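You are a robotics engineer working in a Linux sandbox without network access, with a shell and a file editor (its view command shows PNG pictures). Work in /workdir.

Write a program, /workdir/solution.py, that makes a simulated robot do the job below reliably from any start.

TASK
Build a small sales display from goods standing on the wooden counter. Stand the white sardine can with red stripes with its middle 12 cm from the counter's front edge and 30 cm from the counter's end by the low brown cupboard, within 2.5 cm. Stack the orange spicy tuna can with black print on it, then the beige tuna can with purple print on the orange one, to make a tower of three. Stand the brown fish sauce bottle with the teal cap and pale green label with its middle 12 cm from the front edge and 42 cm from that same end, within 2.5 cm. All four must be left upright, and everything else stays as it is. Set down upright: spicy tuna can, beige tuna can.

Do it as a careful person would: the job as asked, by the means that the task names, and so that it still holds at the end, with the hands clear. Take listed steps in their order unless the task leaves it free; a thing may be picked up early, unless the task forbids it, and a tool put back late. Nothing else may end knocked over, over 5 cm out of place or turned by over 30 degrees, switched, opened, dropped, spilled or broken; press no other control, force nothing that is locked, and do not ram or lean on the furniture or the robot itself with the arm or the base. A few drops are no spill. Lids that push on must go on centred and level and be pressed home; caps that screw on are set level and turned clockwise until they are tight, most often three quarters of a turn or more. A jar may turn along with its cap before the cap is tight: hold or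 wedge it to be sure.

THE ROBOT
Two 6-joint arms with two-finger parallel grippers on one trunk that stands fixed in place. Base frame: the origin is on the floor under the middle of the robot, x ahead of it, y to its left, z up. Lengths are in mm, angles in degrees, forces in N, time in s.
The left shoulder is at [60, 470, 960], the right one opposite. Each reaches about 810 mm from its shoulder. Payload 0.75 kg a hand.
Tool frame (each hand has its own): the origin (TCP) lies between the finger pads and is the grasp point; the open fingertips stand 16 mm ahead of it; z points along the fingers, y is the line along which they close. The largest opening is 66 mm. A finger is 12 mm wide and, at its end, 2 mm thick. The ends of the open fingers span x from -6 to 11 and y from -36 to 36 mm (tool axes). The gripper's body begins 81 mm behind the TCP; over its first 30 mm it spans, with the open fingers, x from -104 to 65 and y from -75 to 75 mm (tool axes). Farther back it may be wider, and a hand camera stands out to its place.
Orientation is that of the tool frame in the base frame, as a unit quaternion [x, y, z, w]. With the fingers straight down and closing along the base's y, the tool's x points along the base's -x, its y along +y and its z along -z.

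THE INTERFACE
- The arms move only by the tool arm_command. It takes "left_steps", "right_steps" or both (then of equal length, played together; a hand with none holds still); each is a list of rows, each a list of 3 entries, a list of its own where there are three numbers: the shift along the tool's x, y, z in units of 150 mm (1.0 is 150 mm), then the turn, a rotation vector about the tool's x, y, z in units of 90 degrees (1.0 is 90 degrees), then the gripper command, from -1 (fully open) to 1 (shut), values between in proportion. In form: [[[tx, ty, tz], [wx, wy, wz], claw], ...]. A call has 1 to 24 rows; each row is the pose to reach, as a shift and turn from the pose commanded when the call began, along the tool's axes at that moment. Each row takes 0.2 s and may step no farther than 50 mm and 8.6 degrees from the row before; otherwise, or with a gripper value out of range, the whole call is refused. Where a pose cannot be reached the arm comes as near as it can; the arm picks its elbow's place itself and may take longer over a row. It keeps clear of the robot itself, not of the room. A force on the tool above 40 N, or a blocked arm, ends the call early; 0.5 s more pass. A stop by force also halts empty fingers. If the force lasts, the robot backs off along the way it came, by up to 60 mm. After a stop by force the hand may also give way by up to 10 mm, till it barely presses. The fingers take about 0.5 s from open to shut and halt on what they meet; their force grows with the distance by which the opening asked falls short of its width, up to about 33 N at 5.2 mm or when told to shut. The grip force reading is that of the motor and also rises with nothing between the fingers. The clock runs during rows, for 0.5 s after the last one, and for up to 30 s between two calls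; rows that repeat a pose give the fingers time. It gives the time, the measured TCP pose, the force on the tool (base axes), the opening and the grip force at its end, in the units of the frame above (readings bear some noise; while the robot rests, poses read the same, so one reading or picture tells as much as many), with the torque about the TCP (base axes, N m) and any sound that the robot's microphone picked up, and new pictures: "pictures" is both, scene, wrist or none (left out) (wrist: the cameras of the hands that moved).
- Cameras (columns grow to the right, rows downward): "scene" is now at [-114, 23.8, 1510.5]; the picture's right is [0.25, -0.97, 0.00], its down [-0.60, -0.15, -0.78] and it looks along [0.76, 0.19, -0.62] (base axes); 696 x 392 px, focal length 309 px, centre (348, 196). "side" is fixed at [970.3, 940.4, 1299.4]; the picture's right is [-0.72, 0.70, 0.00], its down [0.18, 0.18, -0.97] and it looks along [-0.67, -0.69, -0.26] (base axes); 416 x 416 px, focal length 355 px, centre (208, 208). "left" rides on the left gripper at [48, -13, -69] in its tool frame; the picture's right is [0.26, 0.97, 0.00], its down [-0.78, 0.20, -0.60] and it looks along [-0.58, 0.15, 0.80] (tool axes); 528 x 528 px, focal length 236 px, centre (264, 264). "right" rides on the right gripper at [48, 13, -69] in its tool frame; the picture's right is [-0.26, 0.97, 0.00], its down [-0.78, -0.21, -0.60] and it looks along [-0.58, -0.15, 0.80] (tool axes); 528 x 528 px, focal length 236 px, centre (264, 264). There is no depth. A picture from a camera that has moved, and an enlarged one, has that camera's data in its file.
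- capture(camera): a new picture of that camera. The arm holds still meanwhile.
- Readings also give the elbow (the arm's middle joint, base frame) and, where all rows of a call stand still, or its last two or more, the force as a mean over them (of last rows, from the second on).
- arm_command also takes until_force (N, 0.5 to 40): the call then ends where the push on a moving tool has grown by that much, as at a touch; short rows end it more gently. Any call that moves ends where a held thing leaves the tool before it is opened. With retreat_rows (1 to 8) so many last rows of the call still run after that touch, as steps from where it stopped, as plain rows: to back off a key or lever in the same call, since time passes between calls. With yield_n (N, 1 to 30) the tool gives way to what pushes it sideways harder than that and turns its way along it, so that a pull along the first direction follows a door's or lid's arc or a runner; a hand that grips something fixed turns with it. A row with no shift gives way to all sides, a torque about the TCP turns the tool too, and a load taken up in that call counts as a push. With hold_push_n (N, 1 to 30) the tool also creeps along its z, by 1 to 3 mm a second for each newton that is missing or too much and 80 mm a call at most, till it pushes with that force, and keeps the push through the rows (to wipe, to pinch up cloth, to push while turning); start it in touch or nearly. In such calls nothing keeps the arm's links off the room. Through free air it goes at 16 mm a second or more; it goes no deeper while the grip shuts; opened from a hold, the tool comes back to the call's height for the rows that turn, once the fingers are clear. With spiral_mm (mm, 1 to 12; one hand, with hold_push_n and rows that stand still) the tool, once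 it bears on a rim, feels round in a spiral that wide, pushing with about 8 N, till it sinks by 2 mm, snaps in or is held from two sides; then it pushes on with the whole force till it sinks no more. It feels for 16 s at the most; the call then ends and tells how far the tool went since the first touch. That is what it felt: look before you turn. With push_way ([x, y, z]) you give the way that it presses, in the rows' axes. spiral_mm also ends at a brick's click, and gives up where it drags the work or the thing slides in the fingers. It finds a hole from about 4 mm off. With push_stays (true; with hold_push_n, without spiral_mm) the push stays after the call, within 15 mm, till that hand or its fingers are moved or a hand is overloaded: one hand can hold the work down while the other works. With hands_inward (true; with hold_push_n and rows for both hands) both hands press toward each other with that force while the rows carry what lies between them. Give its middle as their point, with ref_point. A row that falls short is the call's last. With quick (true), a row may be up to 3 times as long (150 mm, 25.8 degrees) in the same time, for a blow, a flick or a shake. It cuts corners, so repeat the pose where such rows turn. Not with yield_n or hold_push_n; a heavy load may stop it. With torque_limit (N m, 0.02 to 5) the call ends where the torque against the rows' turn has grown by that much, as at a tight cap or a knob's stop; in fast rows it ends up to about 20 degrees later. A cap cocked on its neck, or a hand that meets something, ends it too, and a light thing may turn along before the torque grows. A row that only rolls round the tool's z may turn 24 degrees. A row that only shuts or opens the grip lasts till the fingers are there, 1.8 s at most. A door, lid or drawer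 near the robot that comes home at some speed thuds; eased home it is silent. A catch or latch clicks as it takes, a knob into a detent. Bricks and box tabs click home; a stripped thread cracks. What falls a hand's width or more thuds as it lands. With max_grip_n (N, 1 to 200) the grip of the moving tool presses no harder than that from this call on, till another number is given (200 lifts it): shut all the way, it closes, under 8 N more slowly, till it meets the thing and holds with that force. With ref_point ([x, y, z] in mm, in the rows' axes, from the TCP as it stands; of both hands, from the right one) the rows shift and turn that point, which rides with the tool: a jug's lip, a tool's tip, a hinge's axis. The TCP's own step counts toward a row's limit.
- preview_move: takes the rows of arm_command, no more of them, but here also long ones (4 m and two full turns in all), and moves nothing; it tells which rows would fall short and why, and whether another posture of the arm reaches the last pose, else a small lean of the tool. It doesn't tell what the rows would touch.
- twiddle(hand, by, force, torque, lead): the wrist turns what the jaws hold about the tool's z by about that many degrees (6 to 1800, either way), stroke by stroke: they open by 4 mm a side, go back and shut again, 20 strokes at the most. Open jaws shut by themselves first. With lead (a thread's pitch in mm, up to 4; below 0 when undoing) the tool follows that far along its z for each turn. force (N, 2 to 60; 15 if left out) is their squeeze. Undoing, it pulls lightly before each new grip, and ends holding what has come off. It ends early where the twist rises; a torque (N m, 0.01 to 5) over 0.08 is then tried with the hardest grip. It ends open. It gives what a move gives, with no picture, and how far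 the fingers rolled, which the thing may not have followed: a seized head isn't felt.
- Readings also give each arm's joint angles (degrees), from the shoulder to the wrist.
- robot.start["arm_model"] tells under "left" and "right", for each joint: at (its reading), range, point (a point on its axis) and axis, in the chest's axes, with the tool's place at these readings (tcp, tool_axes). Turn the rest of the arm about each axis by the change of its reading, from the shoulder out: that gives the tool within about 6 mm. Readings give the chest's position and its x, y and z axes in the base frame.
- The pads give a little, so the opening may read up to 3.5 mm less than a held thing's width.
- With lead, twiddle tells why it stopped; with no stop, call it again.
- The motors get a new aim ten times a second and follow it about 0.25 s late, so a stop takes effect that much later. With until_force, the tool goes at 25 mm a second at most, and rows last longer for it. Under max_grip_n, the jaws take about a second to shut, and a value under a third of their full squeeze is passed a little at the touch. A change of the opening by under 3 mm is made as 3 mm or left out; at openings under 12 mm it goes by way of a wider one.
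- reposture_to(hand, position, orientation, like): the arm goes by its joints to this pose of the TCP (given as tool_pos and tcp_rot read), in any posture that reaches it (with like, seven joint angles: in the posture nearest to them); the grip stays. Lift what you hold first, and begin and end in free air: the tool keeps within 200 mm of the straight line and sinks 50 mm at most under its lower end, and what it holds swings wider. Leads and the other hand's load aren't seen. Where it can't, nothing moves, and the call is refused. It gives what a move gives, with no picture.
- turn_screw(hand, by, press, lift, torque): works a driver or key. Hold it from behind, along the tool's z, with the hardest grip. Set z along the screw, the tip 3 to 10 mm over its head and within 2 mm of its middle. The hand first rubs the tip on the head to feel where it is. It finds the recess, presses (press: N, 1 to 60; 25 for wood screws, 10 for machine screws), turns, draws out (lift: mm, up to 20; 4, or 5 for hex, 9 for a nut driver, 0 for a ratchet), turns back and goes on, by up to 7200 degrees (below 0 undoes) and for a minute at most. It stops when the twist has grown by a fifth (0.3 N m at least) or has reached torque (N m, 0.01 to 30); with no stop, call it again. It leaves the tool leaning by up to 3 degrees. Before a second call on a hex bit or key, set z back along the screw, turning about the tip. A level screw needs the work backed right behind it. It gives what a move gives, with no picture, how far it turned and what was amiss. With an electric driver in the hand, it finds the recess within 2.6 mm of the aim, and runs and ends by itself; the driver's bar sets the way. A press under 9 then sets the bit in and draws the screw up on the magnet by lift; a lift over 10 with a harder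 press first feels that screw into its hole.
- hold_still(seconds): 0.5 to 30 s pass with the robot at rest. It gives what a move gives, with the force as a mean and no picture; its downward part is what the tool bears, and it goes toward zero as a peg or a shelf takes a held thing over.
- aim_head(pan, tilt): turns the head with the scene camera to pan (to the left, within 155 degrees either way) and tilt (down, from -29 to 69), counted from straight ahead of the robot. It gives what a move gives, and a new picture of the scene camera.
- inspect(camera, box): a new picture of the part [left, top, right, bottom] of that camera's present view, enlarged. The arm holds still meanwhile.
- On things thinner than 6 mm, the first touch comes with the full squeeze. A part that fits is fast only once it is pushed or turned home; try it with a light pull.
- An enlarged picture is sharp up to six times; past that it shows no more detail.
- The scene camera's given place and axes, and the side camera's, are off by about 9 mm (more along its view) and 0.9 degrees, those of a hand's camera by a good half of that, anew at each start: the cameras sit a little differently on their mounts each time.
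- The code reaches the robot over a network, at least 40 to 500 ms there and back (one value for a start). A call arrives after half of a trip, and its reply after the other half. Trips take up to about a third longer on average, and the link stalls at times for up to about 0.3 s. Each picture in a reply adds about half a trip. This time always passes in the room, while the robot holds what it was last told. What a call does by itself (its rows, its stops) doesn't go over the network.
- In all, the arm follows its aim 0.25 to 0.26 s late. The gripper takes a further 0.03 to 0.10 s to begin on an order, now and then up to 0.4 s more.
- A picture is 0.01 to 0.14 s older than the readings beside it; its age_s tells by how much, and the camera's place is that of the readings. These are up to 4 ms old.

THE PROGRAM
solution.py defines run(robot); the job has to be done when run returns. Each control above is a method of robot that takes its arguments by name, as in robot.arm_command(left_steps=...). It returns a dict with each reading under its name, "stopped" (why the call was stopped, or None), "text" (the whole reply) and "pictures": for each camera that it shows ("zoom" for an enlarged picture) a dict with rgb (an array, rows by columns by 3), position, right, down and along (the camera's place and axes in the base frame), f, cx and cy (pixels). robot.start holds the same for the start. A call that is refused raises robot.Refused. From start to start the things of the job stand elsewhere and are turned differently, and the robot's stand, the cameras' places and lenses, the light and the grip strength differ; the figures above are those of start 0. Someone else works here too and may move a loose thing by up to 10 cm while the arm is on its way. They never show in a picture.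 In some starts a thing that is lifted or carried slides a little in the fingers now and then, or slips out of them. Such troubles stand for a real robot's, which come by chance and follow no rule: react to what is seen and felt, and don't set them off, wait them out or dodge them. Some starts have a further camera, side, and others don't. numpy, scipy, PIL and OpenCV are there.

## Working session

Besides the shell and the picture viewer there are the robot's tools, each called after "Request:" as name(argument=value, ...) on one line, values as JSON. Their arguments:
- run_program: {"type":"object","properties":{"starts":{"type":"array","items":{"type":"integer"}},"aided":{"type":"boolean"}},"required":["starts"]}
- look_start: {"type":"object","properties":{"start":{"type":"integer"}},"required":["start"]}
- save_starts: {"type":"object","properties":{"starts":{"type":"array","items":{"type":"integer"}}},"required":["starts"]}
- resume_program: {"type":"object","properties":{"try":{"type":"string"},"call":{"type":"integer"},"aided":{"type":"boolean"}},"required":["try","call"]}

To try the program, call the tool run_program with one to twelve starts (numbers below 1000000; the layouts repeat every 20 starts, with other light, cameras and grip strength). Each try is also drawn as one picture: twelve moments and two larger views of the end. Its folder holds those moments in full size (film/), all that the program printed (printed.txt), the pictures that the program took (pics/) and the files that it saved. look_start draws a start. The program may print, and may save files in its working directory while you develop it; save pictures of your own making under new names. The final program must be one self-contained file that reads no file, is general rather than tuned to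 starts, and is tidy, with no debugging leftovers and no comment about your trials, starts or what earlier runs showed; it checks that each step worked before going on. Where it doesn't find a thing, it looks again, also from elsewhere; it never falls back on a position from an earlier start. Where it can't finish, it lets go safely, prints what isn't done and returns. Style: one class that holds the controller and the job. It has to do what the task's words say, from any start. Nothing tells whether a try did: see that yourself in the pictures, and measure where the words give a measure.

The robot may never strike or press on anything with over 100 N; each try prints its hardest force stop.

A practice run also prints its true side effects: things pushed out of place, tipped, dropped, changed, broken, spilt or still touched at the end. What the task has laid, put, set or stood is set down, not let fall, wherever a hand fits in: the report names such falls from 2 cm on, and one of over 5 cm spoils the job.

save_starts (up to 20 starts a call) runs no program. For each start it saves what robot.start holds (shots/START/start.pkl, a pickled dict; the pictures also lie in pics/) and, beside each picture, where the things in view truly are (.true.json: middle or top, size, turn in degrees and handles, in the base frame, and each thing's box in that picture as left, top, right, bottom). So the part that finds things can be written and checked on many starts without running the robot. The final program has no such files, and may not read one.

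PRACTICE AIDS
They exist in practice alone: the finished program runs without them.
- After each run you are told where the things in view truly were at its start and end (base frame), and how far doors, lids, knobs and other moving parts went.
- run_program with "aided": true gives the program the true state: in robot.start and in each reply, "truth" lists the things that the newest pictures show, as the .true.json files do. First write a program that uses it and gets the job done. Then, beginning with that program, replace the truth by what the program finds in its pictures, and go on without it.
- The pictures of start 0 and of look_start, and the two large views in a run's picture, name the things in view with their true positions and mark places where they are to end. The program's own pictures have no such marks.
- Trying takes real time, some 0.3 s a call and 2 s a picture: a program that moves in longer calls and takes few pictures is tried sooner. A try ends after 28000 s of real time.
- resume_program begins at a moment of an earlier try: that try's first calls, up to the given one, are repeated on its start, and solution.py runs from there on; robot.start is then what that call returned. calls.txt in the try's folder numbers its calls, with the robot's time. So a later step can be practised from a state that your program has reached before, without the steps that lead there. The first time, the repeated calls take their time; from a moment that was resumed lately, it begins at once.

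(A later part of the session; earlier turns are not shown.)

```bash
cd /workdir && cat dev/p_vision.py
```

```text
    # ------------------------------------------------------------------ outlines in pictures

    @staticmethod
    def project(view, points):
        d = np.asarray(points, float) - view["position"]
        depth = np.maximum(d @ view["along"], 1.0)
        return np.stack([view["cx"] - 0.5 + view["f"] * (d @ view["right"]) / depth,
                         view["cy"] - 0.5 + view["f"] * (d @ view["down"]) / depth], axis=-1)

    @staticmethod
    def sample(image, pixels):
        flat = pixels.reshape(-1, pixels.shape[-2], 2).astype(np.float32)
        values = cv2.remap(image, flat[..., 0], flat[..., 1], cv2.INTER_LINEAR)
        return values.reshape(pixels.shape[:-1] + image.shape[2:])

    def prepare(self, picture, hulls=()):
        """A picture with its colour gradients and a map per direction of how near an edge is; hulls are masked."""
        view = dict(picture)
        lab = cv2.cvtColor(picture["rgb"].astype(np.float32) / 255, cv2.COLOR_RGB2Lab)
        lab = cv2.GaussianBlur(lab, (0, 0), 0.9)
        gx, gy = cv2.Sobel(lab, -1, 1, 0, scale=0.125), cv2.Sobel(lab, -1, 0, 1, scale=0.125)
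        xx, yy, xy = (gx * gx).sum(2), (gy * gy).sum(2), (gx * gy).sum(2)
        power = np.hypot(xx - yy, 2 * xy)
        angle = 0.5 * np.arctan2(2 * xy, xx - yy)
        floor = max(0.5, 6.0 * float(np.percentile(power, 35)))
        grid = np.mgrid[:power.shape[0], :power.shape[1]].astype(np.float32)
        ridge = power / (power + floor)
        for way in (1, -1):
            ridge *= power >= cv2.remap(power, grid[1] + way * np.cos(angle), grid[0] + way * np.sin(angle), cv2.INTER_LINEAR)
        usable = (~self.blot(picture, [*picture["fingers"], *hulls])).astype(np.float32)
        near = []
        for k in range(12):
            facing = ridge * usable * np.cos(angle - k * np.pi / 12) ** 16
            near.append(cv2.GaussianBlur(cv2.dilate(facing, np.ones((5, 5))), (0, 0), 1.5))
        near = np.array(near)
        grey = np.log(picture["rgb"].astype(np.float32).sum(2) + 30.0)
        grey = cv2.GaussianBlur(grey, (0, 0), 2.5) - cv2.GaussianBlur(grey, (0, 0), 10.0)
        view.update(grey=grey, tensor=np.dstack([xx, yy, xy]), floor=floor, usable=usable, near=near - 0.7 * near.mean(0))
        return view

    def outline(self, view, name, feet, axes):
        """Pixels, unit normals and visibility of points on a good's outline and rings, for many poses at once."""
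        marks = []
        for (h0, r0), (h1, r1) in SIDES[name]:
            for t, way in itertools.product(np.linspace(0, 1, 2 + int((h1 - h0) / 4)), (-1, 1)):
                marks.append((h0 + t * (h1 - h0), r0 + t * (r1 - r0), (r1 - r0) / (h1 - h0), way, 0))
        for height, radius in RINGS[name]:
            marks += [(height, radius, 0, way, 1) for way in np.linspace(-0.8, 0.8, 12)]
        marks += [(HEIGHT[name], TOP_RADIUS[name], 0, way, 2) for way in np.linspace(-1, 1, 26, endpoint=False)]
        height, radius, slope, way, kind = np.array(marks).T
        axes = np.broadcast_to(axes, feet.shape)[:, None]
        to_eye = view["position"] - feet[:, None]
        eye_height = (to_eye * axes).sum(-1)
        front = to_eye - eye_height[..., None] * axes
        distance = np.linalg.norm(front, axis=-1) + 1e-6
        front = front / distance[..., None]
        aside = np.cross(axes, front)
        rim = np.arccos(np.clip((radius + slope * (eye_height - height)) / distance, -1, 1))
        angle = way * np.where(kind == 2, np.pi, rim)
        cos, sin = np.cos(angle)[..., None], np.sin(angle)[..., None]
        outward = cos * front + sin * aside
        points = feet[:, None] + height[:, None] * axes + radius[:, None] * outward
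        tangents = np.where(kind[:, None] == 0, axes + slope[:, None] * outward, cos * aside - sin * front)
        pixels = self.project(view, points)
        normals = (self.project(view, points + 0.1 * tangents) - pixels)[..., ::-1] * [1, -1]
        normals /= np.linalg.norm(normals, axis=-1, keepdims=True) + 1e-9
        from_above = eye_height > height
        seen = (kind != 2) | np.where(from_above, np.abs(angle) > 0.8 * rim, np.abs(angle) < 0.9 * rim)
        seen &= (pixels > 2).all(-1) & (pixels < np.array(view["usable"].shape[::-1]) - 3).all(-1)
        return pixels, normals, seen

    def rough_scores(self, view, name, feet, axes):
        scores, axes = [], np.broadcast_to(axes, feet.shape)
        for i in range(0, len(feet), 2000):
            pixels, normals, seen = self.outline(view, name, feet[i:i + 2000], axes[i:i + 2000])
            u, v = np.moveaxis(np.rint(pixels * seen[..., None]).astype(int), -1, 0)
            way = np.rint(np.arctan2(normals[..., 1], normals[..., 0]) * 12 / np.pi).astype(int) % 12
            weight = seen * view["usable"][v, u]
            scores.append((view["near"][way, v, u] * weight).sum(1) / np.maximum(weight.sum(1), 0.6 * seen.shape[1]))
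        return np.concatenate(scores)

    def edge_offsets(self, view, pixels, normals, reach):
        """Offset along its normal to the likeliest edge near each pixel, and that edge's clarity (0 to 1)."""
        steps = np.arange(-2 * reach - 1, 2 * reach + 1.01, 0.5)
        line = pixels[:, None] + steps[:, None] * normals[:, None]
        xx, yy, xy = np.moveaxis(self.sample(view["tensor"], line), -1, 0)
        nx, ny = normals[:, :1], normals[:, 1:]
        power = np.maximum(xx * nx * nx + yy * ny * ny + 2 * xy * nx * ny, 0)
        clarity = power / (power + view["floor"]) * (power / (xx + yy + 1e-6)) ** 4
        clarity *= self.sample(view["usable"], line) > 0.99
        strength = np.sqrt(power)
        before, here, after = strength[:, :-2], strength[:, 1:-1], strength[:, 2:]
        offsets = steps[1:-1] + 0.25 * np.clip((before - after) / np.minimum(before - 2 * here + after, -1e-6), -1, 1)
        clarity = clarity[:, 1:-1] * (here >= before) * (here > after)
        best = np.argmax(clarity * np.exp(-0.5 * (offsets / reach) ** 2), axis=1)
        rows = np.arange(len(pixels))
        return offsets[rows, best], clarity[rows, best]

    def refine(self, view, name, foot, axis, shift, lean):
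        """Draws a pose onto the picture's edges; shift (mm, per axis) and lean (degrees) say how free it is.

        Returns the share of the outline that lies on edges, the foot and the axis.
        """
        side = np.linalg.svd(axis[None])[2][1:]
        half = 0.5 * HEIGHT[name]
        spread = np.r_[np.broadcast_to(shift, 3), lean, lean]

        def poses(changes):
            axes = axis + np.radians(changes[:, 3:]) @ side
            axes /= np.linalg.norm(axes, axis=1, keepdims=True)
            return foot + half * axis + changes[:, :3] - half * axes, axes

        change = np.zeros(5)
        for reach in (4.0, 3.0, 3.0, 2.0, 2.0, 1.5, 1.5, 1.0, 1.0):
            pixels, normals, seen = self.outline(view, name, *poses(change + np.vstack([np.zeros(5), 0.1 * np.eye(5)])))
            offsets, clarity = self.edge_offsets(view, pixels[0], normals[0], reach)
            slopes = ((pixels[1:] - pixels[0]) * normals[0]).sum(-1).T * 10
            step = np.zeros(5)
            for _ in range(4):
                weight = seen[0] * clarity / (1 + ((offsets - slopes @ step) / (0.6 * reach)) ** 2) ** 2 / (2 * reach) ** 2
                step = np.linalg.solve((slopes.T * weight) @ slopes + np.diag(spread ** -2),
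                                       (slopes.T * weight) @ offsets - change / spread ** 2)
            change += step
        counted = seen[0] * (self.sample(view["usable"], pixels[:1])[0] > 0.99)
        on_edge = clarity * np.exp(-0.5 * (offsets - slopes @ step) ** 2)
        feet, axes = poses(change[None])
        return (on_edge * counted).sum() / max(counted.sum(), 0.5 * len(counted)), feet[0], axes[0]

    @staticmethod
    def peaks(scores, places, count, apart):
        """Indices of the best scores whose places lie apart."""
        scores, chosen = scores.copy(), []
        while len(chosen) < count and np.isfinite(scores.max()):
            chosen.append(int(np.argmax(scores)))
            scores[np.linalg.norm(places - places[chosen[-1]], axis=1) < apart] = -np.inf
        return chosen

    def fit_near(self, view, name, foot, axis, reach, lean=6.0):
        """The best (score, foot, axis) of a good within about reach (mm) and lean (degrees) of the given pose."""
        middle = foot + 0.5 * HEIGHT[name] * axis
        sight = middle - view["position"]
        step = max(3.5 * np.linalg.norm(sight) / view["f"], reach / 14)
        frame = np.linalg.svd(sight[None])[2]
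        across = np.arange(-(reach // step), reach // step + 1) * step
        depths = np.linspace(-reach, reach, 2 * int(reach / (0.045 * np.linalg.norm(sight))) + 3)
        shifts = np.array(list(itertools.product(depths, across, across)))
        shifts = shifts[np.linalg.norm(shifts, axis=1) < 1.25 * reach]
        rolls = np.linspace(-lean, lean, 2 * int(lean / 5) + 1) if lean >= 5 else [0.0]
        rolls = Rotation.from_rotvec(np.outer(rolls, frame[0]), degrees=True)
        axes = np.repeat(rolls.apply(axis), len(shifts), axis=0)
        shifts = np.tile(shifts, (len(rolls), 1))
        feet = middle + shifts @ frame - 0.5 * HEIGHT[name] * axes
        scores = self.rough_scores(view, name, feet, axes)
        starts = self.peaks(scores, shifts * [0.4, 1, 1], 6, 1.6 * step)
        return max((self.refine(view, name, feet[i], axes[i], 15.0, lean) for i in starts), key=lambda fit: fit[0])

    def print_at(self, view, points):
        """A label's print at points laid out as (heights, angles), and which of them show."""
        pixels = self.project(view, points)
        return self.sample(view["grey"], pixels), self.sample(view["usable"], pixels) > 0.99

    @staticmethod
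    def likeness(first, second):
        """Correlation of two prints where both show, apart from the light that falls on each angle."""
        shown = first[1] & second[1]
        count = np.maximum(shown.sum(-2, keepdims=True), 1)
        a, b = (shown * (values - (values * shown).sum(-2, keepdims=True) / count) for values in (first[0], second[0]))
        total = lambda values: values.sum((-2, -1))
        share = np.minimum(1.0, total(shown) / (0.45 * total(first[1]) + 1))
        return share * total(a * b) / np.sqrt(total(a * a) * total(b * b) + 1e-6)

    @staticmethod
    def facing(view, foot, axis, heights, radius=RADIUS):
        """Points on the side of a good that faces the camera, laid out as (heights, angles)."""
        front = view["position"] - foot
        front -= (front @ axis) * axis
        front /= np.linalg.norm(front)
        angles = np.linspace(-0.9, 0.9, 17)[:, None]
        return foot + heights[:, None, None] * axis + radius * (np.cos(angles) * front + np.sin(angles) * np.cross(axis, front))

    def find_slip(self, view, tcp, axes, gripped, grid, known):
        """(score, foot, axis) of a held good in the tool frame, given its pose, label grid and print at the grip."""
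        name, foot, axis = gripped
        ways = np.array([axis, np.cross([0.0, 1.0, 0.0], axis)])

        def moves(slips):
            turns = Rotation.from_euler("y", slips[:, 2:], degrees=True).as_matrix()
            return turns, np.einsum("nij,nj->ni", turns, slips[:, :2] @ ways)

        def scores(slips):
            turns, shifts = moves(slips)
            turns, shifts = axes @ turns, tcp + shifts @ axes.T
            prints = self.print_at(view, np.einsum("nij,haj->nhai", turns, grid) + shifts[:, None, None])
            outlines = self.rough_scores(view, name, turns @ foot + shifts, turns @ axis)
            return self.likeness(known, prints) + outlines - np.abs(slips) @ [0.001, 0.008, 0.005]

        slips = np.array(list(itertools.product(np.arange(-40.0, 9.0, 2.0), np.arange(-12.0, 13.0, 3.0), np.arange(-32.0, 33.0, 4.0))))
        slip = slips[np.argmax(np.concatenate([scores(part) for part in np.array_split(slips, 8)]))]
        for scale in (1.0, 1.0, 0.5, 0.25):
            slips = slip + scale * np.array(list(itertools.product(range(-2, 3), repeat=3))) * [0.7, 1.0, 1.3]
            slip = slips[np.argmax(scores(slips))]
        turns, shifts = moves(slip[None])
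        return scores(slip[None])[0], turns[0] @ foot + shifts[0], turns[0] @ axis

    def blot(self, picture, hulls):
        """The mask of the picture that convex bodies, each given by its corner points, cover."""
        mask = np.zeros(picture["rgb"].shape[:2], np.uint8)
        for points in hulls:
            if np.min((points - picture["position"]) @ picture["along"]) > 5.0:
                pixels = np.clip(self.project(picture, points), -8000, 8000)
                cv2.fillConvexPoly(mask, cv2.convexHull(np.rint(pixels).astype(np.int32)), 1)
        return mask > 0

    @staticmethod
    def hull(name, foot, axis, margin=1.5):
        angles = np.linspace(0, 2 * np.pi, 24, endpoint=False)
        ring = np.column_stack([np.cos(angles), np.sin(angles)]) @ np.linalg.svd(axis[None])[2][1:]
        levels = ((0.0, RADIUS), (min(HEIGHT[name], 100.0), RADIUS), (HEIGHT[name], TOP_RADIUS[name]))
        return np.vstack([foot + height * axis + (radius + margin) * ring for height, radius in levels])

    @staticmethod
    def tint(rgb):
        """Redness, blueness and brightness of colours, as logarithms."""
        red, green, blue = np.moveaxis(np.log(np.asarray(rgb, float) + 8.0), -1, 0)
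        return np.stack([red - green, blue - green, green], axis=-1)

    def tints_at(self, view, points):
        """The tints at those of the points that show."""
        pixels = self.project(view, points.reshape(1, -1, 3))
        return self.tint(self.sample(view["rgb"], pixels)[0][self.sample(view["usable"], pixels)[0] > 0.99])

    def has_colour(self, view, name, foot, axis):
        """Whether the plain part of a good at this pose has that good's colour, rather than that of another one not yet found."""
        heights = HEIGHT[name] - (np.linspace(3, 12, 5) if name == BOTTLE else np.linspace(8, 17, 5))
        label = self.tints_at(view, self.facing(view, foot, axis, heights, TOP_RADIUS[name]))
        angles = np.linspace(0, 2 * np.pi, 40)
        ring = np.column_stack([np.cos(angles), np.sin(angles), 0 * angles])
        wood = self.tints_at(view, np.r_[foot[:2], COUNTER_Z] + np.array([45.0, 60.0, 75.0])[:, None, None] * ring)
        woods = self.woods[view["camera"]]
        if len(wood) > 8 and foot[2] < COUNTER_Z + 45.0 and axis[2] > 0.7:
            woods.append(np.median(wood, axis=0))
        if len(label) < 8 or not woods:
            return False
        tint = (np.median(label, axis=0) - np.median(woods, axis=0))[:2] - (axis[2] < 0.7) * LYING_TINT
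        self.debug_tint = tint
        misses = {other: np.linalg.norm(tint - TINT[other]) for other in TINT if other == name or other not in self.goods}
        return misses[name] <= min(0.32, *misses.values())

    def right_way_round(self, view, name, foot, axis):
        """The pose of a lying can with its foot at the darker end of the label, where the print is."""
        if name == BOTTLE or axis[2] > 0.7:
            return foot, axis
        ends = [(foot, axis), (foot + HEIGHT[name] * axis, -axis)]
        bands = [self.tints_at(view, self.facing(view, *end, np.linspace(6.0, 14.0, 9))) for end in ends]
        return ends[int(np.argmin([band[:, 2].mean() if len(band) else math.inf for band in bands]))]
```

```bash
cd /workdir && cat dev/p_scene.py
```

```text
    # ------------------------------------------------------------------ the head's view

    def find_corner(self, picture):
        """The counter's front corner by the cupboard and the ways in from its front edge and its end, or None."""
        xs, ys = np.arange(120.0, 760.0, 2.0), np.arange(-420.0, 640.0, 2.0)
        plane = np.stack(np.broadcast_arrays(xs[:, None], ys[None], COUNTER_Z), axis=-1)
        colours = self.tint(self.sample(cv2.GaussianBlur(picture["rgb"], (0, 0), 0.7), self.project(picture, plane)))
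        warm = (colours[..., 0] > 0.05) & (colours[..., 1] < -0.12)
        if warm.sum() < 5000:
            return None
        level = np.percentile(colours[..., 2][warm], 75)
        top = cv2.morphologyEx((warm & (colours[..., 2] > level - 0.5)).astype(np.uint8), cv2.MORPH_OPEN, np.ones((7, 7)))
        _, labels, stats, _ = cv2.connectedComponentsWithStats(top)
        if len(stats) < 2:
            return None
        top = labels == 1 + np.argmax(stats[1:, cv2.CC_STAT_AREA])
        columns = np.flatnonzero(top.sum(0) > 30)
        front = np.column_stack([xs[top.argmax(0)[columns]], ys[columns]])
        rows = np.flatnonzero((xs > np.median(front[:, 0]) + 10) & (xs < np.median(front[:, 0]) + 290) & top.any(1))
        end = np.column_stack([xs[rows], ys[::-1][top[:, ::-1].argmax(1)[rows]]])
        lines = [self.sharpen_edge(picture, points, np.array(outward))
                 for points, outward in ((front, (-1.0, 0.0)), (end, (0.0, 1.0)))]
        if any(line is None for line in lines) or abs(lines[0][0] @ lines[1][0]) > 0.1:
            return None
        corner = np.linalg.solve([lines[0][0], lines[1][0]], [lines[0][1], lines[1][1]])
        return np.r_[corner, COUNTER_Z], np.r_[-lines[0][0], 0.0], np.r_[-lines[1][0], 0.0]

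    def sharpen_edge(self, picture, points, outward):
        """The line (outward normal, offset) near the points on the counter where its bright top ends, or None."""
        if len(points) < 40:
            return None
        steps = np.arange(-14.0, 14.1, 0.5)
        across = np.column_stack([points[:, :1] + steps * outward[0], points[:, 1:] + steps * outward[1]])
        across = np.dstack([*np.split(across, 2, axis=1), np.full((len(points), len(steps)), COUNTER_Z)])
        brightness = self.sample(picture["rgb"].astype(np.float32).sum(2), self.project(picture, across))
        fall = -np.gradient(cv2.GaussianBlur(brightness, (0, 0), 2.0, sigmaY=0.5), axis=1)
        edge = points + steps[fall.argmax(1)][:, None] * outward
        along, out = edge @ [outward[1], -outward[0]], edge @ outward
        half = len(edge) // 2
        slope = np.median((out[half:2 * half] - out[:half]) / (along[half:2 * half] - along[:half]))
        close = np.abs(out - slope * along - np.median(out - slope * along)) < 3.0
        if close.mean() < 0.5:
            return None
        slope, offset = np.polyfit(along[close], out[close], 1)
        normal = outward - slope * np.array([outward[1], -outward[0]])
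        return normal / np.linalg.norm(normal), offset / np.linalg.norm(normal)

    def counter_point(self, inward, lengthwise):
        return self.corner + np.multiply.outer(inward, self.inward) + np.multiply.outer(lengthwise, self.lengthwise)

    @staticmethod
    def corrected(picture, camera, shift, fingers=()):
        """A camera's whole picture with its place shifted to where it truly is, and the hulls of the fingers in it."""
        return dict(picture, camera=camera, shift=shift, fingers=fingers, position=picture["position"] + shift)

    def enlarge(self, whole, points, most=5.0):
        """A new picture of the part of a camera's whole picture round the points, at most that many times as large."""
        pixels = self.project(whole, points)
        size = np.array(whole["rgb"].shape[1::-1], float)
        half = np.clip((pixels.max(0) - pixels.min(0)) / 2 + 4, size / most / 2, size / 2)
        middle = np.clip((pixels.max(0) + pixels.min(0)) / 2, half, size - half)
        zoom = self.call("inspect", camera=whole["camera"], box=np.r_[middle - half, middle + half].tolist())["pictures"]["zoom"]
        return self.corrected(zoom, whole["camera"], whole["shift"], whole["fingers"])

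    def overview(self):
        floor = self.counter_point(np.array([-30.0, -30.0, 340.0, 340.0]), np.array([-40.0, 820.0, -40.0, 820.0]))
        return self.enlarge(self.head, np.vstack([floor, floor[2:] + 170.0 * UP]))

    def find_counter(self):
        """Turns the head to the counter, measures its corner, and sets the head's height by the goods' known sizes."""
        for pan, tilt in ((0.0, 47.0), (15.0, 52.0), (-10.0, 42.0)):
            whole = self.call("aim_head", pan=pan, tilt=tilt)["pictures"]["scene"]
            edges = self.find_corner(whole)
            if edges:
                break
        else:
            raise RuntimeError("the counter's corner is not to be seen")
        self.head = self.corrected(whole, "scene", np.zeros(3))
        self.corner, self.inward, self.lengthwise = edges
        picture = self.overview()
        self.corner, self.inward, self.lengthwise = self.find_corner(picture) or edges
        fits = filter(None, (self.search(self.head, picture, name) for name in SEARCH_ORDER))
        sinks = [COUNTER_Z - foot[2] for foot, _ in fits]
        self.say("sinks", np.array(sinks))
        if len(sinks) > 1:
            eye, lift = whole["position"], np.clip(np.median(sinks), -30.0, 30.0)
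            spread = lambda point: np.r_[eye[:2] + (point - eye)[:2] * (1 + lift / (eye[2] - COUNTER_Z)), point[2]]
            self.head = self.corrected(whole, "scene", lift * UP)
            self.corner = spread(self.corner)
            self.goods = {name: (spread(foot), axis) for name, (foot, axis) in self.goods.items()}

    # ------------------------------------------------------------------ finding the goods

    def resting_axis(self, axis):
        return UP if axis[2] > 0.7 else self.level(self.heading_of(axis))

    def at_rest(self, view, foot, axis):
        """A seen pose, slid along the line of sight till it lies on the counter or stands on it or on cans."""
        middle, axis = foot + 44.0 * axis, self.resting_axis(axis)
        height = 44.0 + 87.0 * np.clip(round((foot[2] - COUNTER_Z) / 87.0), 0, 2) if axis[2] else RADIUS
        sight = middle - view["position"]
        return middle + sight * (COUNTER_Z + height - middle[2]) / sight[2] - 44.0 * axis, axis

    def confirm(self, whole, name, foot, axis, reach, least):
        """Looks closely for a good near this pose and notes where it is; returns the (foot, axis) seen, or None."""
        distance = lambda point: np.linalg.norm(point - whole["position"])
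        nearer = [self.hull(other, *pose) for other, pose in self.goods.items() if distance(pose[0]) < distance(foot)]
        view = self.prepare(self.enlarge(whole, self.hull(name, foot, axis, margin=reach)), nearer)
        score, foot, axis = self.fit_near(view, name, foot, axis, reach, lean=2.0 if axis[2] > 0.7 else 6.0)
        foot, axis = self.right_way_round(view, name, foot, axis)
        coloured = self.has_colour(view, name, foot, axis)
        self.say("head", name, round(score, 2), foot, axis, coloured, getattr(self, "debug_tint", 0) * 100, fit=(name, foot, axis), view=view)
        if score < least or not coloured:
            return None
        self.goods[name] = self.at_rest(view, foot, axis)
        return foot, axis

    def resting_poses(self, name, lying):
        """Feet and axes of a good all over the counter's working part: lying, or standing there and on the cans."""
        step = 7.0 if lying else 4.0
        places = self.counter_point(*np.array(list(itertools.product(np.arange(10.0, 390.0, step), np.arange(10.0, 850.0, step)))).T)
        for foot, axis in self.goods.values():
            places = places[np.linalg.norm((places - foot - 44.0 * axis)[:, :2], axis=1) > 46.0]
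        if lying:
            axes = np.array([self.level(heading) for heading in range(0, 360 if name == BOTTLE else 180, 10)])
            axes = np.repeat(axes, len(places), axis=0)
            return np.resize(places, axes.shape) + RADIUS * UP - 44.0 * axes, axes
        shifts = np.array(list(itertools.product(np.arange(-24.0, 25.0, step), np.arange(-24.0, 25.0, step), [0.0])))
        tops = [foot + HEIGHT[other] * UP + shifts for other, (foot, axis) in self.goods.items() if other != BOTTLE and axis[2] > 0.7]
        feet = np.vstack([places, *tops])
        return feet, np.broadcast_to(UP, feet.shape)

    def search(self, whole, picture, name, lying=False):
        """Searches a picture for a good and notes where it is; returns the (foot, axis) seen, or None."""
        view = self.prepare(picture, [self.hull(other, *pose) for other, pose in self.goods.items()])
        feet, axes = self.resting_poses(name, lying)
        starts = self.peaks(self.rough_scores(view, name, feet, axes), feet + 44.0 * axes, 12, 15.0)
        fits = sorted((self.refine(view, name, feet[i], axes[i], 8.0, 2.0) for i in starts), key=lambda fit: -fit[0])
        poses = [self.right_way_round(view, name, foot, axis) for score, foot, axis in fits if score > 0.25]
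        poses = [pose for pose in poses if self.has_colour(view, name, *pose)]
        return next(filter(None, (self.confirm(whole, name, *pose, 14.0, 0.48) for pose in poses[:3])), None)

    def search_missing(self, whole, picture):
        for lying, name in itertools.product((False, True), SEARCH_ORDER):
            if name not in self.goods:
                self.search(whole, picture, name, lying)

    def survey(self):
        """Checks each good where it should be, and searches for those that aren't there: by the head, then by the hands."""
        for name in sorted(self.goods, key=lambda name: np.linalg.norm(self.goods[name][0] - self.head["position"])):
            self.confirm(self.head, name, *self.goods.pop(name), 26.0, 0.42)
        if len(self.goods) < len(HEIGHT):
            self.search_missing(self.head, self.overview())
        for side, heading in (("left", -40.0), ("right", 40.0), ("right", 15.0), ("left", -62.0), ("right", 62.0)):
            if len(self.goods) < len(HEIGHT):
                self.search_by_hand(side, SHOULDER[side] + 450.0 * self.level(heading) + 205.0 * UP)

    def search_by_hand(self, side, tcp):
        """Searches for the missing goods from above, with the known ones as landmarks for the camera's place."""
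        if self.go(side, (tcp, self.hand_axes(self.bearing(side, tcp), 76.0))):
            view = self.hand_view(side)
            fits = [(self.fit_near(view, name, foot + self.offset(side, foot), axis, 48.0), foot) for name, (foot, axis) in self.goods.items()]
            shifts = [foot - seen for (score, seen, _), foot in fits if score > 0.45] or [-self.offset(side, tcp)]
            shift = np.median(shifts, axis=0)
            self.say("by hand", side, [round(fit[0][0], 2) for fit in fits], np.array(shifts).round().tolist())
            whole = dict(view, shift=view["shift"] + shift, position=view["position"] + shift,
                         fingers=[finger + shift for finger in view["fingers"]])
            self.search_missing(whole, whole)
        self.park(side)

    # ------------------------------------------------------------------ the hands' cameras

    def find_fingertips(self, picture, expected):
        """The pixels of the two dark fingertips against the wall, near the expected ones; None if they don't show."""
        red = cv2.GaussianBlur(picture["rgb"][..., 0].astype(np.float32), (0, 0), 0.6)
        gap = (expected[1] - expected[0]) / np.linalg.norm(expected[1] - expected[0])
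        ahead = np.array([gap[1], -gap[0]])
        middle = np.rint(expected.mean(0)).astype(int)
        wall = np.median(red[middle[1] - 15:middle[1] + 15, middle[0] - 40:middle[0] + 40])
        dark = cv2.morphologyEx((red < 0.52 * wall).astype(np.uint8), cv2.MORPH_OPEN, np.ones((3, 3)))
        labels = cv2.connectedComponents(dark)[1]
        tips = []
        for way, tip in zip((1, -1), expected):
            u, v = np.rint(tip - way * 55 * gap - 45 * ahead).astype(int)
            patch = labels[v - 20:v + 20, u - 20:u + 20]
            if not patch.any():
                return None
            pixels = np.argwhere(labels == np.bincount(patch[patch > 0]).argmax())[:, ::-1]
            pixels = pixels[np.linalg.norm(pixels - tip, axis=1) < 65]
            if not len(pixels):
                return None
            forward = pixels @ (ahead + way * 0.25 * gap)
            tips.append(pixels[forward > forward.max() - 0.8].mean(0))
        return np.array(tips)

    def calibrate_hand(self, side):
        """Finds from the fingertips where the hand's camera truly sits on its mount."""
        tcp, axes = self.park_pose(side)
        for extra in (0.0, 6.0, -6.0, 15.0):
            if extra:
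                self.travel(side, (tcp, self.hand_axes(self.heading_of(axes[:, 2]), 35.0 + extra)))
            picture = self.call("capture", camera=side)["pictures"][side]
            here, turn = self.pose(side)
            corners = here + FINGERTIPS @ turn.T
            tips = self.find_fingertips(picture, self.project(picture, corners))
            if tips is not None:
                fit = least_squares(lambda t: (self.project(picture, corners - turn @ t) - tips).ravel(), np.zeros(3))
                self.say("mount", side, fit.x, fit.fun)
                if np.abs(fit.fun).max() < 2.0 and np.linalg.norm(fit.x) < 30.0:
                    self.mount[side] = fit.x
                    return
        raise RuntimeError(f"the {side} fingertips are not to be seen")

    def hand_view(self, side):
        """A new, prepared picture of a hand's camera, at its true place on the hand and with the fingers masked."""
        picture = self.call("capture", camera=side)["pictures"][side]
        tcp, axes = self.pose(side)
        inner = self.now[side + "_finger_gap"] / 2
        finger = np.array([[x, inner + y, z] for z, xs, ys in ((17, (-8, 9), (-0.5, 4)), (-50, (-21, 21), (-0.5, 38)))
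                           for x in xs for y in ys])
        fingers = [tcp + (finger * [1, way, 1]) @ axes.T for way in (-1, 1)]
        return self.prepare(self.corrected(picture, side, axes @ self.mount[side], fingers))

    def offset(self, side, places):
        """What to add to places as the head sees them to get them in this arm's readings."""
        sightings = self.sightings[side] or self.sightings[OTHER[side]] or [(UP, np.zeros(3))]
        seen_at, shifts = map(np.array, zip(*sightings))
        weights = (np.linalg.norm(places[..., None, :] - seen_at, axis=-1) + 40.0) ** -2
        return weights @ shifts / weights.sum(-1, keepdims=True)

    def note_sighting(self, side, place, reading):
        kept = [s for s in self.sightings[side] if np.linalg.norm(s[0] - place) > 30.0]
        self.sightings[side] = kept + [(place, reading - place)]
```

```bash
cd /workdir && cat dev/p_job.py; cat dev/x_dev.py dev/x_lay.py dev/logw*
```

```text
    # ------------------------------------------------------------------ taking

    def go(self, side, end):
        """Moves the empty hand to a pose by a way that has room; tells whether it got there."""
        way = self.route(side, self.pose(side), end)
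        stopped = "no way" if way is None else self.travel(side, *way[1])
        self.say("go", side, way and round(way[0]), stopped)
        return not stopped

    def park(self, side):
        if not self.parked[side] and (self.corner is None or not self.go(side, self.park_pose(side))):
            tcp, axes = self.pose(side)
            self.travel(side, (np.r_[tcp[:2], max(tcp[2], 1170.0 if self.goods else 1070.0)], axes), self.park_pose(side))
        self.parked[side] = True

    def holds(self, side):
        return 44.0 < self.now[side + "_finger_gap"] < 60.0

    def withdraw(self, side, distance=95.0):
        """Opens the hand gently and draws it back along its fingers."""
        if self.claw[side] > -1.0:
            self.set_claw(side, -0.6, -0.8, -1.0, -1.0)
        tcp, axes = self.pose(side)
        if distance > 40.0:
            self.nudge(side, tcp - 32.0 * axes[:, 2], step=8.0)
        if distance > 0.0:
            self.travel(side, (tcp - distance * axes[:, 2], axes))

    def steer_to(self, plan):
        """Brings the open hand round a good by its camera, in stages.

        Returns the good's foot and axis in the arm's readings and the turn by which the hand's true axes
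        differ from the read ones; or draws back and returns None.
        """
        side, name, axes = plan.side, plan.name, plan.take
        (place, true_axis), height = self.goods[name], GRIP_HEIGHT[name]
        foot, axis = place + self.offset(side, place), true_axis
        has_room = lambda back: self.room(side, self.standoff(foot + height * axis, axes, back)[None], axes[None], (name,)) > 15.0
        stages = [next(filter(has_room, (150.0, 125.0)), 100.0), 75.0, 36.0, 0.0]
        leans = []
        for _ in range(9):
            back = stages[0]
            target = self.standoff(foot + height * axis, axes, back)
            if not leans:
                stopped = not self.go(side, (target, axes))
            elif np.linalg.norm(target - self.pose(side)[0]) > 20.0:
                stopped = self.travel(side, (target, axes), step=20.0 if back > 60.0 else 10.0)
            else:
                stopped = None
            self.last_seen = None
            if stopped or (back < 60.0 and self.settle(side, target, 2.0, 4.0)):
                break
            view = self.hand_view(side)
            reach, lean = (48.0, 7.0) if not leans else (18.0 if back > 60.0 else 10.0, 3.0)
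            score, seen, axis = self.fit_near(view, name, foot, axis, reach, lean)
            tcp, turn = self.pose(side)
            miss = turn.T @ (seen + height * axis - tcp)
            self.say("look", side, name, back, round(score, 2), "miss", miss, "lean", np.degrees(axis - true_axis), "jump", seen - foot, fit=(name, seen, axis), view=view)
            middle = seen + 44.0 * axis - self.offset(side, place)
            if score < 0.43 or self.gap_to_goods(middle[None], 0.0, (name,)) < 10.0:
                break
            self.last_seen = (side, name, seen + height * (axis - true_axis))
            if np.linalg.norm(seen - foot) > 42.0:
                break
            foot = seen
            leans.append(turn.T @ (axis - true_axis))
            if back > 60.0:
                along = plan.take.T @ true_axis + np.mean(leans, axis=0)
                axes = plan.take @ Rotation.from_euler("z", np.clip(math.atan(along[1] / along[0]), -0.17, 0.17)).as_matrix()
            if back > 60.0 or (back > 0.0 and abs(miss[1]) < 5.0):
                stages.pop(0)
            elif back == 0.0 and abs(miss[1]) < 3.0 and np.linalg.norm(miss) < 7.0:
                self.note_sighting(side, place, self.last_seen[2])
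                self.last_seen = None
                return foot, axis, self.turn_between(turn.T @ true_axis + np.mean(leans, axis=0), turn.T @ true_axis)
        if leans:
            tcp, turn = self.pose(side)
            self.withdraw(side, 95.0 - (foot + height * axis - tcp) @ turn[:, 2])
        return None

    def take(self, plan):
        """Grips a good, notes how it sits in the hand and lifts it; tells whether it was gripped."""
        side, name = plan.side, plan.name
        found = self.steer_to(plan)
        if found is None:
            return False
        tcp, axes = self.pose(side)
        foot, axis, tilt = axes.T @ (found[0] - tcp), axes.T @ found[1], found[2]
        self.set_claw(side, -0.75, -0.6, -0.45, 0.0, 1.0, 1.0, 1.0)
        if not self.holds(side):
            self.withdraw(side)
            return False
        view = self.hand_view(side)
        tcp, axes = self.pose(side)
        foot[1] -= foot[1] + GRIP_HEIGHT[name] * axis[1]
        score, foot, axis = self.refine(view, name, tcp + axes @ foot, axes @ axis, 2.5, 1.0)
        self.say("grip", self.now[side + "_finger_gap"], self.now[side + "_finger_force"], round(score, 2), axes.T @ (foot - tcp), np.degrees(axes.T @ axis), fit=(name, foot, axis), view=view)
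        grid = self.facing(view, foot, axis, np.arange(2.0, min(HEIGHT[name], 92.0) - 1.0, 2.0))
        load = (name, axes.T @ (foot - tcp), axes.T @ axis)
        self.held = SimpleNamespace(side=side, load=load, gripped=load, tilt=tilt,
                                    grid=(grid - tcp) @ axes, print=self.print_at(view, grid))
        lifted = tcp + self.lift_height(name, self.goods.pop(name)[1]) * UP
        self.travel(side, (lifted, axes), step=10.0)
        return True

    # ------------------------------------------------------------------ carrying and setting down

    def check_load(self):
        """Looks how the held good sits in the hand now; tells whether it is still there."""
        held = self.held
        if not self.holds(held.side):
            return False
        view = self.hand_view(held.side)
        tcp, axes = self.pose(held.side)
        score, foot, axis = self.find_slip(view, tcp, axes, held.gripped, held.grid, held.print)
        self.say("load", round(score, 2), "grip", round(-foot @ axis, 1), "swing", np.degrees(axis - held.gripped[2]), self.now[held.side + "_finger_gap"], fit=(held.load[0], tcp + axes @ foot, axes @ axis), view=view)
        if score > 0.5:
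            held.load = (held.load[0], foot, axis)
        return True

    def held_foot(self):
        """The held good's foot in the arm's readings, and the same as the head would see it."""
        tcp, axes = self.pose(self.held.side)
        foot = tcp + axes @ self.held.tilt @ self.held.load[1]
        return foot, foot - self.offset(self.held.side, foot)

    def below_load(self):
        """The pose in which the held good would rest on the counter right under it."""
        axis = self.resting_axis(self.pose(self.held.side)[1] @ self.held.load[2])
        return np.r_[self.held_foot()[1][:2], COUNTER_Z + RADIUS * (1.0 - axis[2])], axis

    def pose_over(self, goal, height, axes):
        """The tool pose, with about these axes, that holds the good that high over its goal pose."""
        (_, foot, axis), tilt = self.held.load, self.held.tilt
        axes = self.turn_between(axes @ tilt @ axis, goal[1]) @ axes
        return goal[0] + self.offset(self.held.side, goal[0]) + height * UP - axes @ tilt @ foot, axes

    def carry(self, goal, put, slide_allowed):
        """Brings the held good over its goal pose, looking at it on the way; tells whether it got there."""
        side, arrived = self.held.side, False
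        for _ in range(5):
            if not self.check_load():
                return False
            if arrived:
                return True
            name, foot, axis = self.held.load
            if -foot @ axis > GRIP_HEIGHT[name] + slide_allowed:
                return False
            tcp, axes = self.pose(side)
            start = (tcp + max(0.0, COUNTER_Z + CARRY - self.held_foot()[1][2]) * UP, axes)
            way = self.route(side, start, self.pose_over(goal, self.clearance(goal), put), load=self.held.load)
            self.say("carry", way and (round(way[0]), np.array([p[0] for p in way[1]]).round().tolist()))
            if way is None:
                return False
            leg = list(itertools.takewhile(lambda pose: pose[0][2] < start[0][2] + 40.0, way[1]))
            if not leg or np.linalg.norm(leg[-1][0] - start[0]) < 50.0:
                leg = way[1]
            arrived = len(leg) == len(way[1])
            stopped = self.travel(side, start, *leg, step=22.0)
            if stopped:
                self.say("stopped", stopped)
                return False
        return False

    def lower_to_counter(self, goal):
        """Sets the held good down at its goal pose on the counter, feeling for it; tells whether it rests there."""
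        side = self.held.side
        end = self.pose_over(goal, 14.0, self.pose(side)[1])
        if self.travel(side, end, step=8.0) or self.settle(side, end[0], 2.5, 9.0):
            return False
        stalls = 0
        for _ in range(10):
            before = self.pose(side)[0]
            stopped = self.nudge(side, np.r_[end[0][:2], before[2] - 7.0], step=3.5)
            self.say("lower", self.held_foot()[1] - goal[0], self.now[side + "_contact_force"], stopped)
            if stopped or not self.holds(side):
                break
            stalls = stalls + 1 if before[2] - self.pose(side)[0][2] < 2.0 else 0
            if stalls > (0 if self.held_foot()[1][2] < goal[0][2] + 6.0 else 1):
                break
        return self.holds(side)

    def watch(self, side, name, foot, reach):
        """A standing good's (foot, axis) as this hand's camera sees it, or None."""
        view = self.hand_view(side)
        score, foot, axis = self.fit_near(view, name, foot, UP, reach, 7.0)
        self.say("watch", name, round(score, 2), foot, np.degrees(axis[:2]), fit=(name, foot, axis), view=view)
        return (foot, axis) if score > 0.43 else None

    def lower_onto_can(self, lower):
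        """Centres the held can over the lower one by the other hand's pictures and sets it on it; tells whether it did."""
        side, name = self.held.side, self.held.load[0]
        watcher, lower_name = OTHER[side], BELOW[name]
        whole = self.hand_view(watcher)
        top = lower[0] + HEIGHT[lower_name] * lower[1]
        region = top + np.array(list(itertools.product((-45, 45), (-45, 45), (-95, 120))))
        upper, searches, pressed_at = (top + (HOVER - 10.0) * lower[1], lower[1]), [(40.0, 10.0)], None
        for _ in range(12):
            view = self.prepare(self.enlarge(whole, region, 2.6))
            for reach, lean in searches:
                score, *seen = self.fit_near(view, name, *upper, reach, lean)
                if score > 0.5:
                    break
            upper, searches = seen, [(12.0, 4.0), (36.0, 10.0)]
            under = self.prepare(view, [self.hull(name, *upper)])
            lower_score, *lower = self.fit_near(under, lower_name, *lower, 6.0, 2.0)
            level = self.turn_between(lower[1], UP)
            miss = level @ (lower[0] + HEIGHT[lower_name] * lower[1] - upper[0])
            lean = level @ upper[1]
            off, gap = np.linalg.norm(miss[:2]), -miss[2] - RADIUS * np.linalg.norm(lean[:2])
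            self.say("stack", round(score, 2), round(lower_score, 2), "miss", miss, "lean", np.degrees(lean[:2]), "gap", round(gap, 1), self.now[side + "_contact_force"], fit=(name, *upper), fit2=(lower_name, *lower), view=view)
            if min(score, lower_score) < 0.38 or not self.holds(side):
                return False
            tcp, axes = self.pose(side)
            stalled = pressed_at is not None and pressed_at - tcp[2] < 1.5
            centred = off < 6.0 and np.linalg.norm(lean[:2]) < 0.12
            if centred and gap < (9.0 if stalled else 0.5):
                return True
            foot, pressed_at = self.held_foot()[0], None
            if gap < 5.0 and not centred:
                stopped = self.nudge(side, tcp + (12.0 - gap) * UP)
            elif gap > 24.0 or (gap > 5.0 and np.linalg.norm(lean[:2]) > 0.075):
                axes = self.turn_between(lean, UP) @ axes
                target = foot + np.r_[miss[:2], 16.0 - gap] - axes @ self.held.tilt @ self.held.load[1]
                stopped = self.travel(side, (target, axes), step=8.0)
                upper[1] = lower[1]
            elif gap > 5.0 and off > 3.5:
                target = tcp + np.r_[miss[:2], max(10.0 - gap, -8.0)]
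                stopped = self.nudge(side, target) or self.settle(side, target, 2.0, 5.0)
            else:
                stopped, pressed_at = self.nudge(side, tcp + np.r_[miss[:2], min(-gap - 2.5, -5.0)], step=3.0), tcp[2]
            if stopped:
                self.say("stopped", stopped)
                return False
            upper[0] = upper[0] + level.T @ (self.held_foot()[0] - foot)
        return False

    def put_down(self):
        """Sets the held good down on the counter where it is, or else on the nearest spare spot."""
        side, (name, _, axis) = self.held.side, self.held.load
        here = self.below_load()
        if self.held_foot()[1][2] > here[0][2] + CARRY + 15.0 or not self.is_free(name, here):
            for goal in [(np.r_[here[0][:2], COUNTER_Z], UP), *self.spare_poses(name, here[0])[:8]]:
                tcp, _, options = self.grasps(side, name, goal, (-math.degrees(math.asin(axis[2])), 0.0))
                carried = self.swung(side, self.pose(side), tcp)
                put = max(options, key=lambda axes: np.sum(axes * carried), default=None)
                if put is not None and self.is_free(name, goal) and self.carry(goal, put, math.inf):
                    break
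        if self.holds(side):
            self.lower_to_counter(self.below_load())

    def let_go(self, height=0.0):
        """Frees the hand from its good, which rests that high over the counter or has slipped out."""
        side, name = self.held.side, self.held.load[0]
        foot, axis = self.below_load()
        self.goods[name] = (foot + height * UP, axis)
        if self.holds(side):
            self.last_seen = (side, name, self.held_foot()[0])
            self.withdraw(side)
        else:
            tcp, axes = self.pose(side)
            self.travel(side, (tcp + 45.0 * UP - 20.0 * axes[:, 2], axes), step=12.0)
            self.withdraw(side, 40.0)
        self.held = None

    def transfer(self, plan):
        """Takes a good and brings it to the plan's goal; tells whether all of that went as meant."""
        side, name, goal = plan.side, plan.name, plan.goal
        self.say("transfer", name, side, round(plan.cost, 1), "pitch", round(math.degrees(math.asin(-plan.take[:, 2] @ self.goods[name][1]))), "swing", round(self.heading_of(plan.take[:, 2]) - self.bearing(side, self.goods[name][0])), round(self.heading_of(plan.put[:, 2]) - self.bearing(side, goal[0])), "to", (goal[0] - self.corner) @ np.array([self.inward, self.lengthwise, UP]).T, goal[1])
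        if plan.lookout:
            watcher, place = OTHER[side], self.goods[BELOW[name]][0]
            lower = self.go(watcher, plan.lookout) and self.watch(watcher, BELOW[name], place + self.offset(watcher, place), 48.0)
            if not lower:
                return False
            if not self.sightings[watcher]:
                self.note_sighting(watcher, place, lower[0])
        if not self.take(plan):
            return False
        done = self.carry(goal, plan.put, slide_allowed=14.0)
        done = done and (self.lower_onto_can(lower) if plan.lookout else self.lower_to_counter(goal))
        self.say("done", done, self.now[side + "_finger_gap"])
        if not done:
            self.put_down()
        self.let_go(goal[0][2] - COUNTER_Z if done and plan.lookout else 0.0)
        return done

    # ------------------------------------------------------------------ the job

    def goal_of(self, name):
        if name in SPOT:
            return self.counter_point(*SPOT[name])
        return self.goods[BELOW[name]][0] + HEIGHT[BELOW[name]] * UP

    def standing_on(self, name):
        """The can that stands on this good, or None."""
        top = self.goods[name][0] + HEIGHT[name] * UP
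        return next((other for other, (foot, _) in self.goods.items() if np.linalg.norm(foot - top) < 40.0), None)

    def in_place(self, name):
        if name not in self.goods or self.goods[name][1][2] < 0.7 or (name in BELOW and not self.in_place(BELOW[name])):
            return False
        return np.linalg.norm(self.goods[name][0] - self.goal_of(name)) < (18.0 if self.standing_on(name) else 14.0)

    def next_plan(self, name):
        """The next move that helps this good to its place, or None."""
        top = name
        while self.standing_on(top):
            top = self.standing_on(top)
        if top != name:
            return self.plan_aside(top)
        if self.goods[name][1][2] > 0.7:
            goal = (self.goal_of(name), UP)
            direct = self.plan_transfer(name, goal)
        else:
            goal = self.spare_poses(name, self.counter_point(*SPOT[BOTTLE]))[0]
            direct = self.plan_aside(name)
        if direct and direct.cost < DETOUR_COST + 20.0:
            return direct
        detour = self.plan_detour(name, goal)
        self.say("direct", direct and round(direct.cost), "detour", detour and round(detour.cost))
        return min(filter(None, (direct, detour)), key=lambda plan: plan.cost, default=None)

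    def build(self):
        for side in SHOULDER:
            self.park(side)
            self.calibrate_hand(side)
        self.find_counter()
        if len(self.goods) < len(HEIGHT):
            self.survey()
        for _ in range(16):
            self.say("state", *[f"{n[:5]} {(self.goods[n][0] - self.corner) @ np.array([self.inward, self.lengthwise, UP]).T}" for n in self.goods])
            name = next((name for name in HEIGHT if not self.in_place(name)), None)
            if name is None:
                return
            if name not in self.goods:
                raise RuntimeError(f"the {name} is not to be seen")
            plan = self.next_plan(name)
            if plan is None:
                raise RuntimeError(f"no arm gets the {name} to its place")
            self.last_seen = None
            if not self.transfer(plan):
                self.failures.append(plan)
            for side in (plan.side, OTHER[plan.side]):
                self.park(side)
            self.survey()
            if self.last_seen and self.last_seen[1] in self.goods:
                side, name, reading = self.last_seen
                self.note_sighting(side, self.goods[name][0], reading)
        raise RuntimeError("too many attempts")


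    def run(self):
        try:
            self.build()
        except Exception as trouble:
            self.say(__import__("traceback").format_exc())
            print("Stopped:", trouble)
                if self.held:
                    self.put_down()
                    self.let_go()
                for side in SHOULDER:
                    self.park(side)
        for name in HEIGHT:
            print(f"The {name} is in its place." if self.in_place(name) else f"Not done: the {name} is not in its place.")
    def say(self, *a, **k):
        np.set_printoptions(precision=1, suppress=True, linewidth=200)
        print(f"{self.now['t']:.0f} #{sum(1 for e in self.robot.log if e[0] != 'note') - 1}", *a)
        if a[0] == 'state': k['state'] = _pk.dumps({x: v for x, v in self.__dict__.items() if x in ('goods', 'sightings', 'corner', 'inward', 'lengthwise', 'mount', 'failures')})
        if 'view' in k:
            v = k.pop('view'); k['cam'] = {x: v[x] for x in ('position', 'right', 'down', 'along', 'f', 'cx', 'cy')}; k['usable'] = v['usable'] > 0
        if k:
            self.robot.note(tag=a[0], text=' '.join(map(str, a)), lift=0.0, **k)


def run(robot):
    import traceback
    r = _Log(robot)
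    try:
        DisplayBuilder(r).run()
    except Exception:
        print(traceback.format_exc())
    finally:
        r.save()

    def practice_tip(self):
        rng = np.random.default_rng(int(abs(sum(self.robot.start["left_contact_force"]) * 1e3 + sum(self.robot.start["right_tool_pos"]) * 10 + self.robot.start["pictures"]["scene"]["position"][0] * 100)))
        name = list(HEIGHT)[rng.integers(4)]; name = BOTTLE if self.corner[0] < 300 else name
        plan = self.plan_aside(name)
        while not self.take(plan):
            self.park(plan.side); self.survey(); plan = self.plan_aside(name)
        self.carry(plan.goal, plan.put, 100)
        side = plan.side
        tcp, axes = self.pose(side)
        kind = rng.integers(3)
        turn = [("z", 60), ("z", -60), ("y", 50)][kind]
        new = axes @ Rotation.from_euler(turn[0], turn[1], degrees=True).as_matrix()
        if kind == 2 and (new @ self.held.load[2])[:2] @ axes[:2, 2] < 0:
            new = axes @ Rotation.from_euler("y", -50, degrees=True).as_matrix()
        self.travel(side, (tcp + (12 if kind < 2 else -8) * UP, new))
        self.say("tip", name, turn)
        self.set_claw(side, -1.0, -1.0, -1.0)
        tcp, axes = self.pose(side)
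        self.travel(side, (tcp - 90 * axes[:, 2] + 40 * UP, axes))
        self.held = None
        self.park(side)
        self.call("hold_still", seconds=3)
        self.call("capture", camera="scene")
        self.say("truth", [(t["name"], t.get("centre"), t.get("tilt")) for t in self.robot.truth.values() if "can" in t["name"] or "fish sauce bottle" in t["name"]])
        self.survey()


import pickle as _pk
class _Log:
    def __init__(s,robot):
        s._r=robot; s.start=robot.start; s.Refused=robot.Refused; s.log=[('start',{},robot.start)]; s.truth={}; s._u(robot.start)
    def _u(s,o):
        for t in o.get('truth') or []: s.truth[t['name']]=t
    def __getattr__(s,n):
        f=getattr(s._r,n)
        def g(**k):
            o=f(**k); s.log.append((n,k,o)); s._u(o); return o
        return g
    def note(s,**k): s.log.append(('note',k,{}))
    def save(s): _pk.dump(s.log,open('log.pkl','wb'))
_out=open('out.txt','a',buffering=1)
import builtins as _b
def print(*a,**k): _b.print(*a,**k,file=_out)
```

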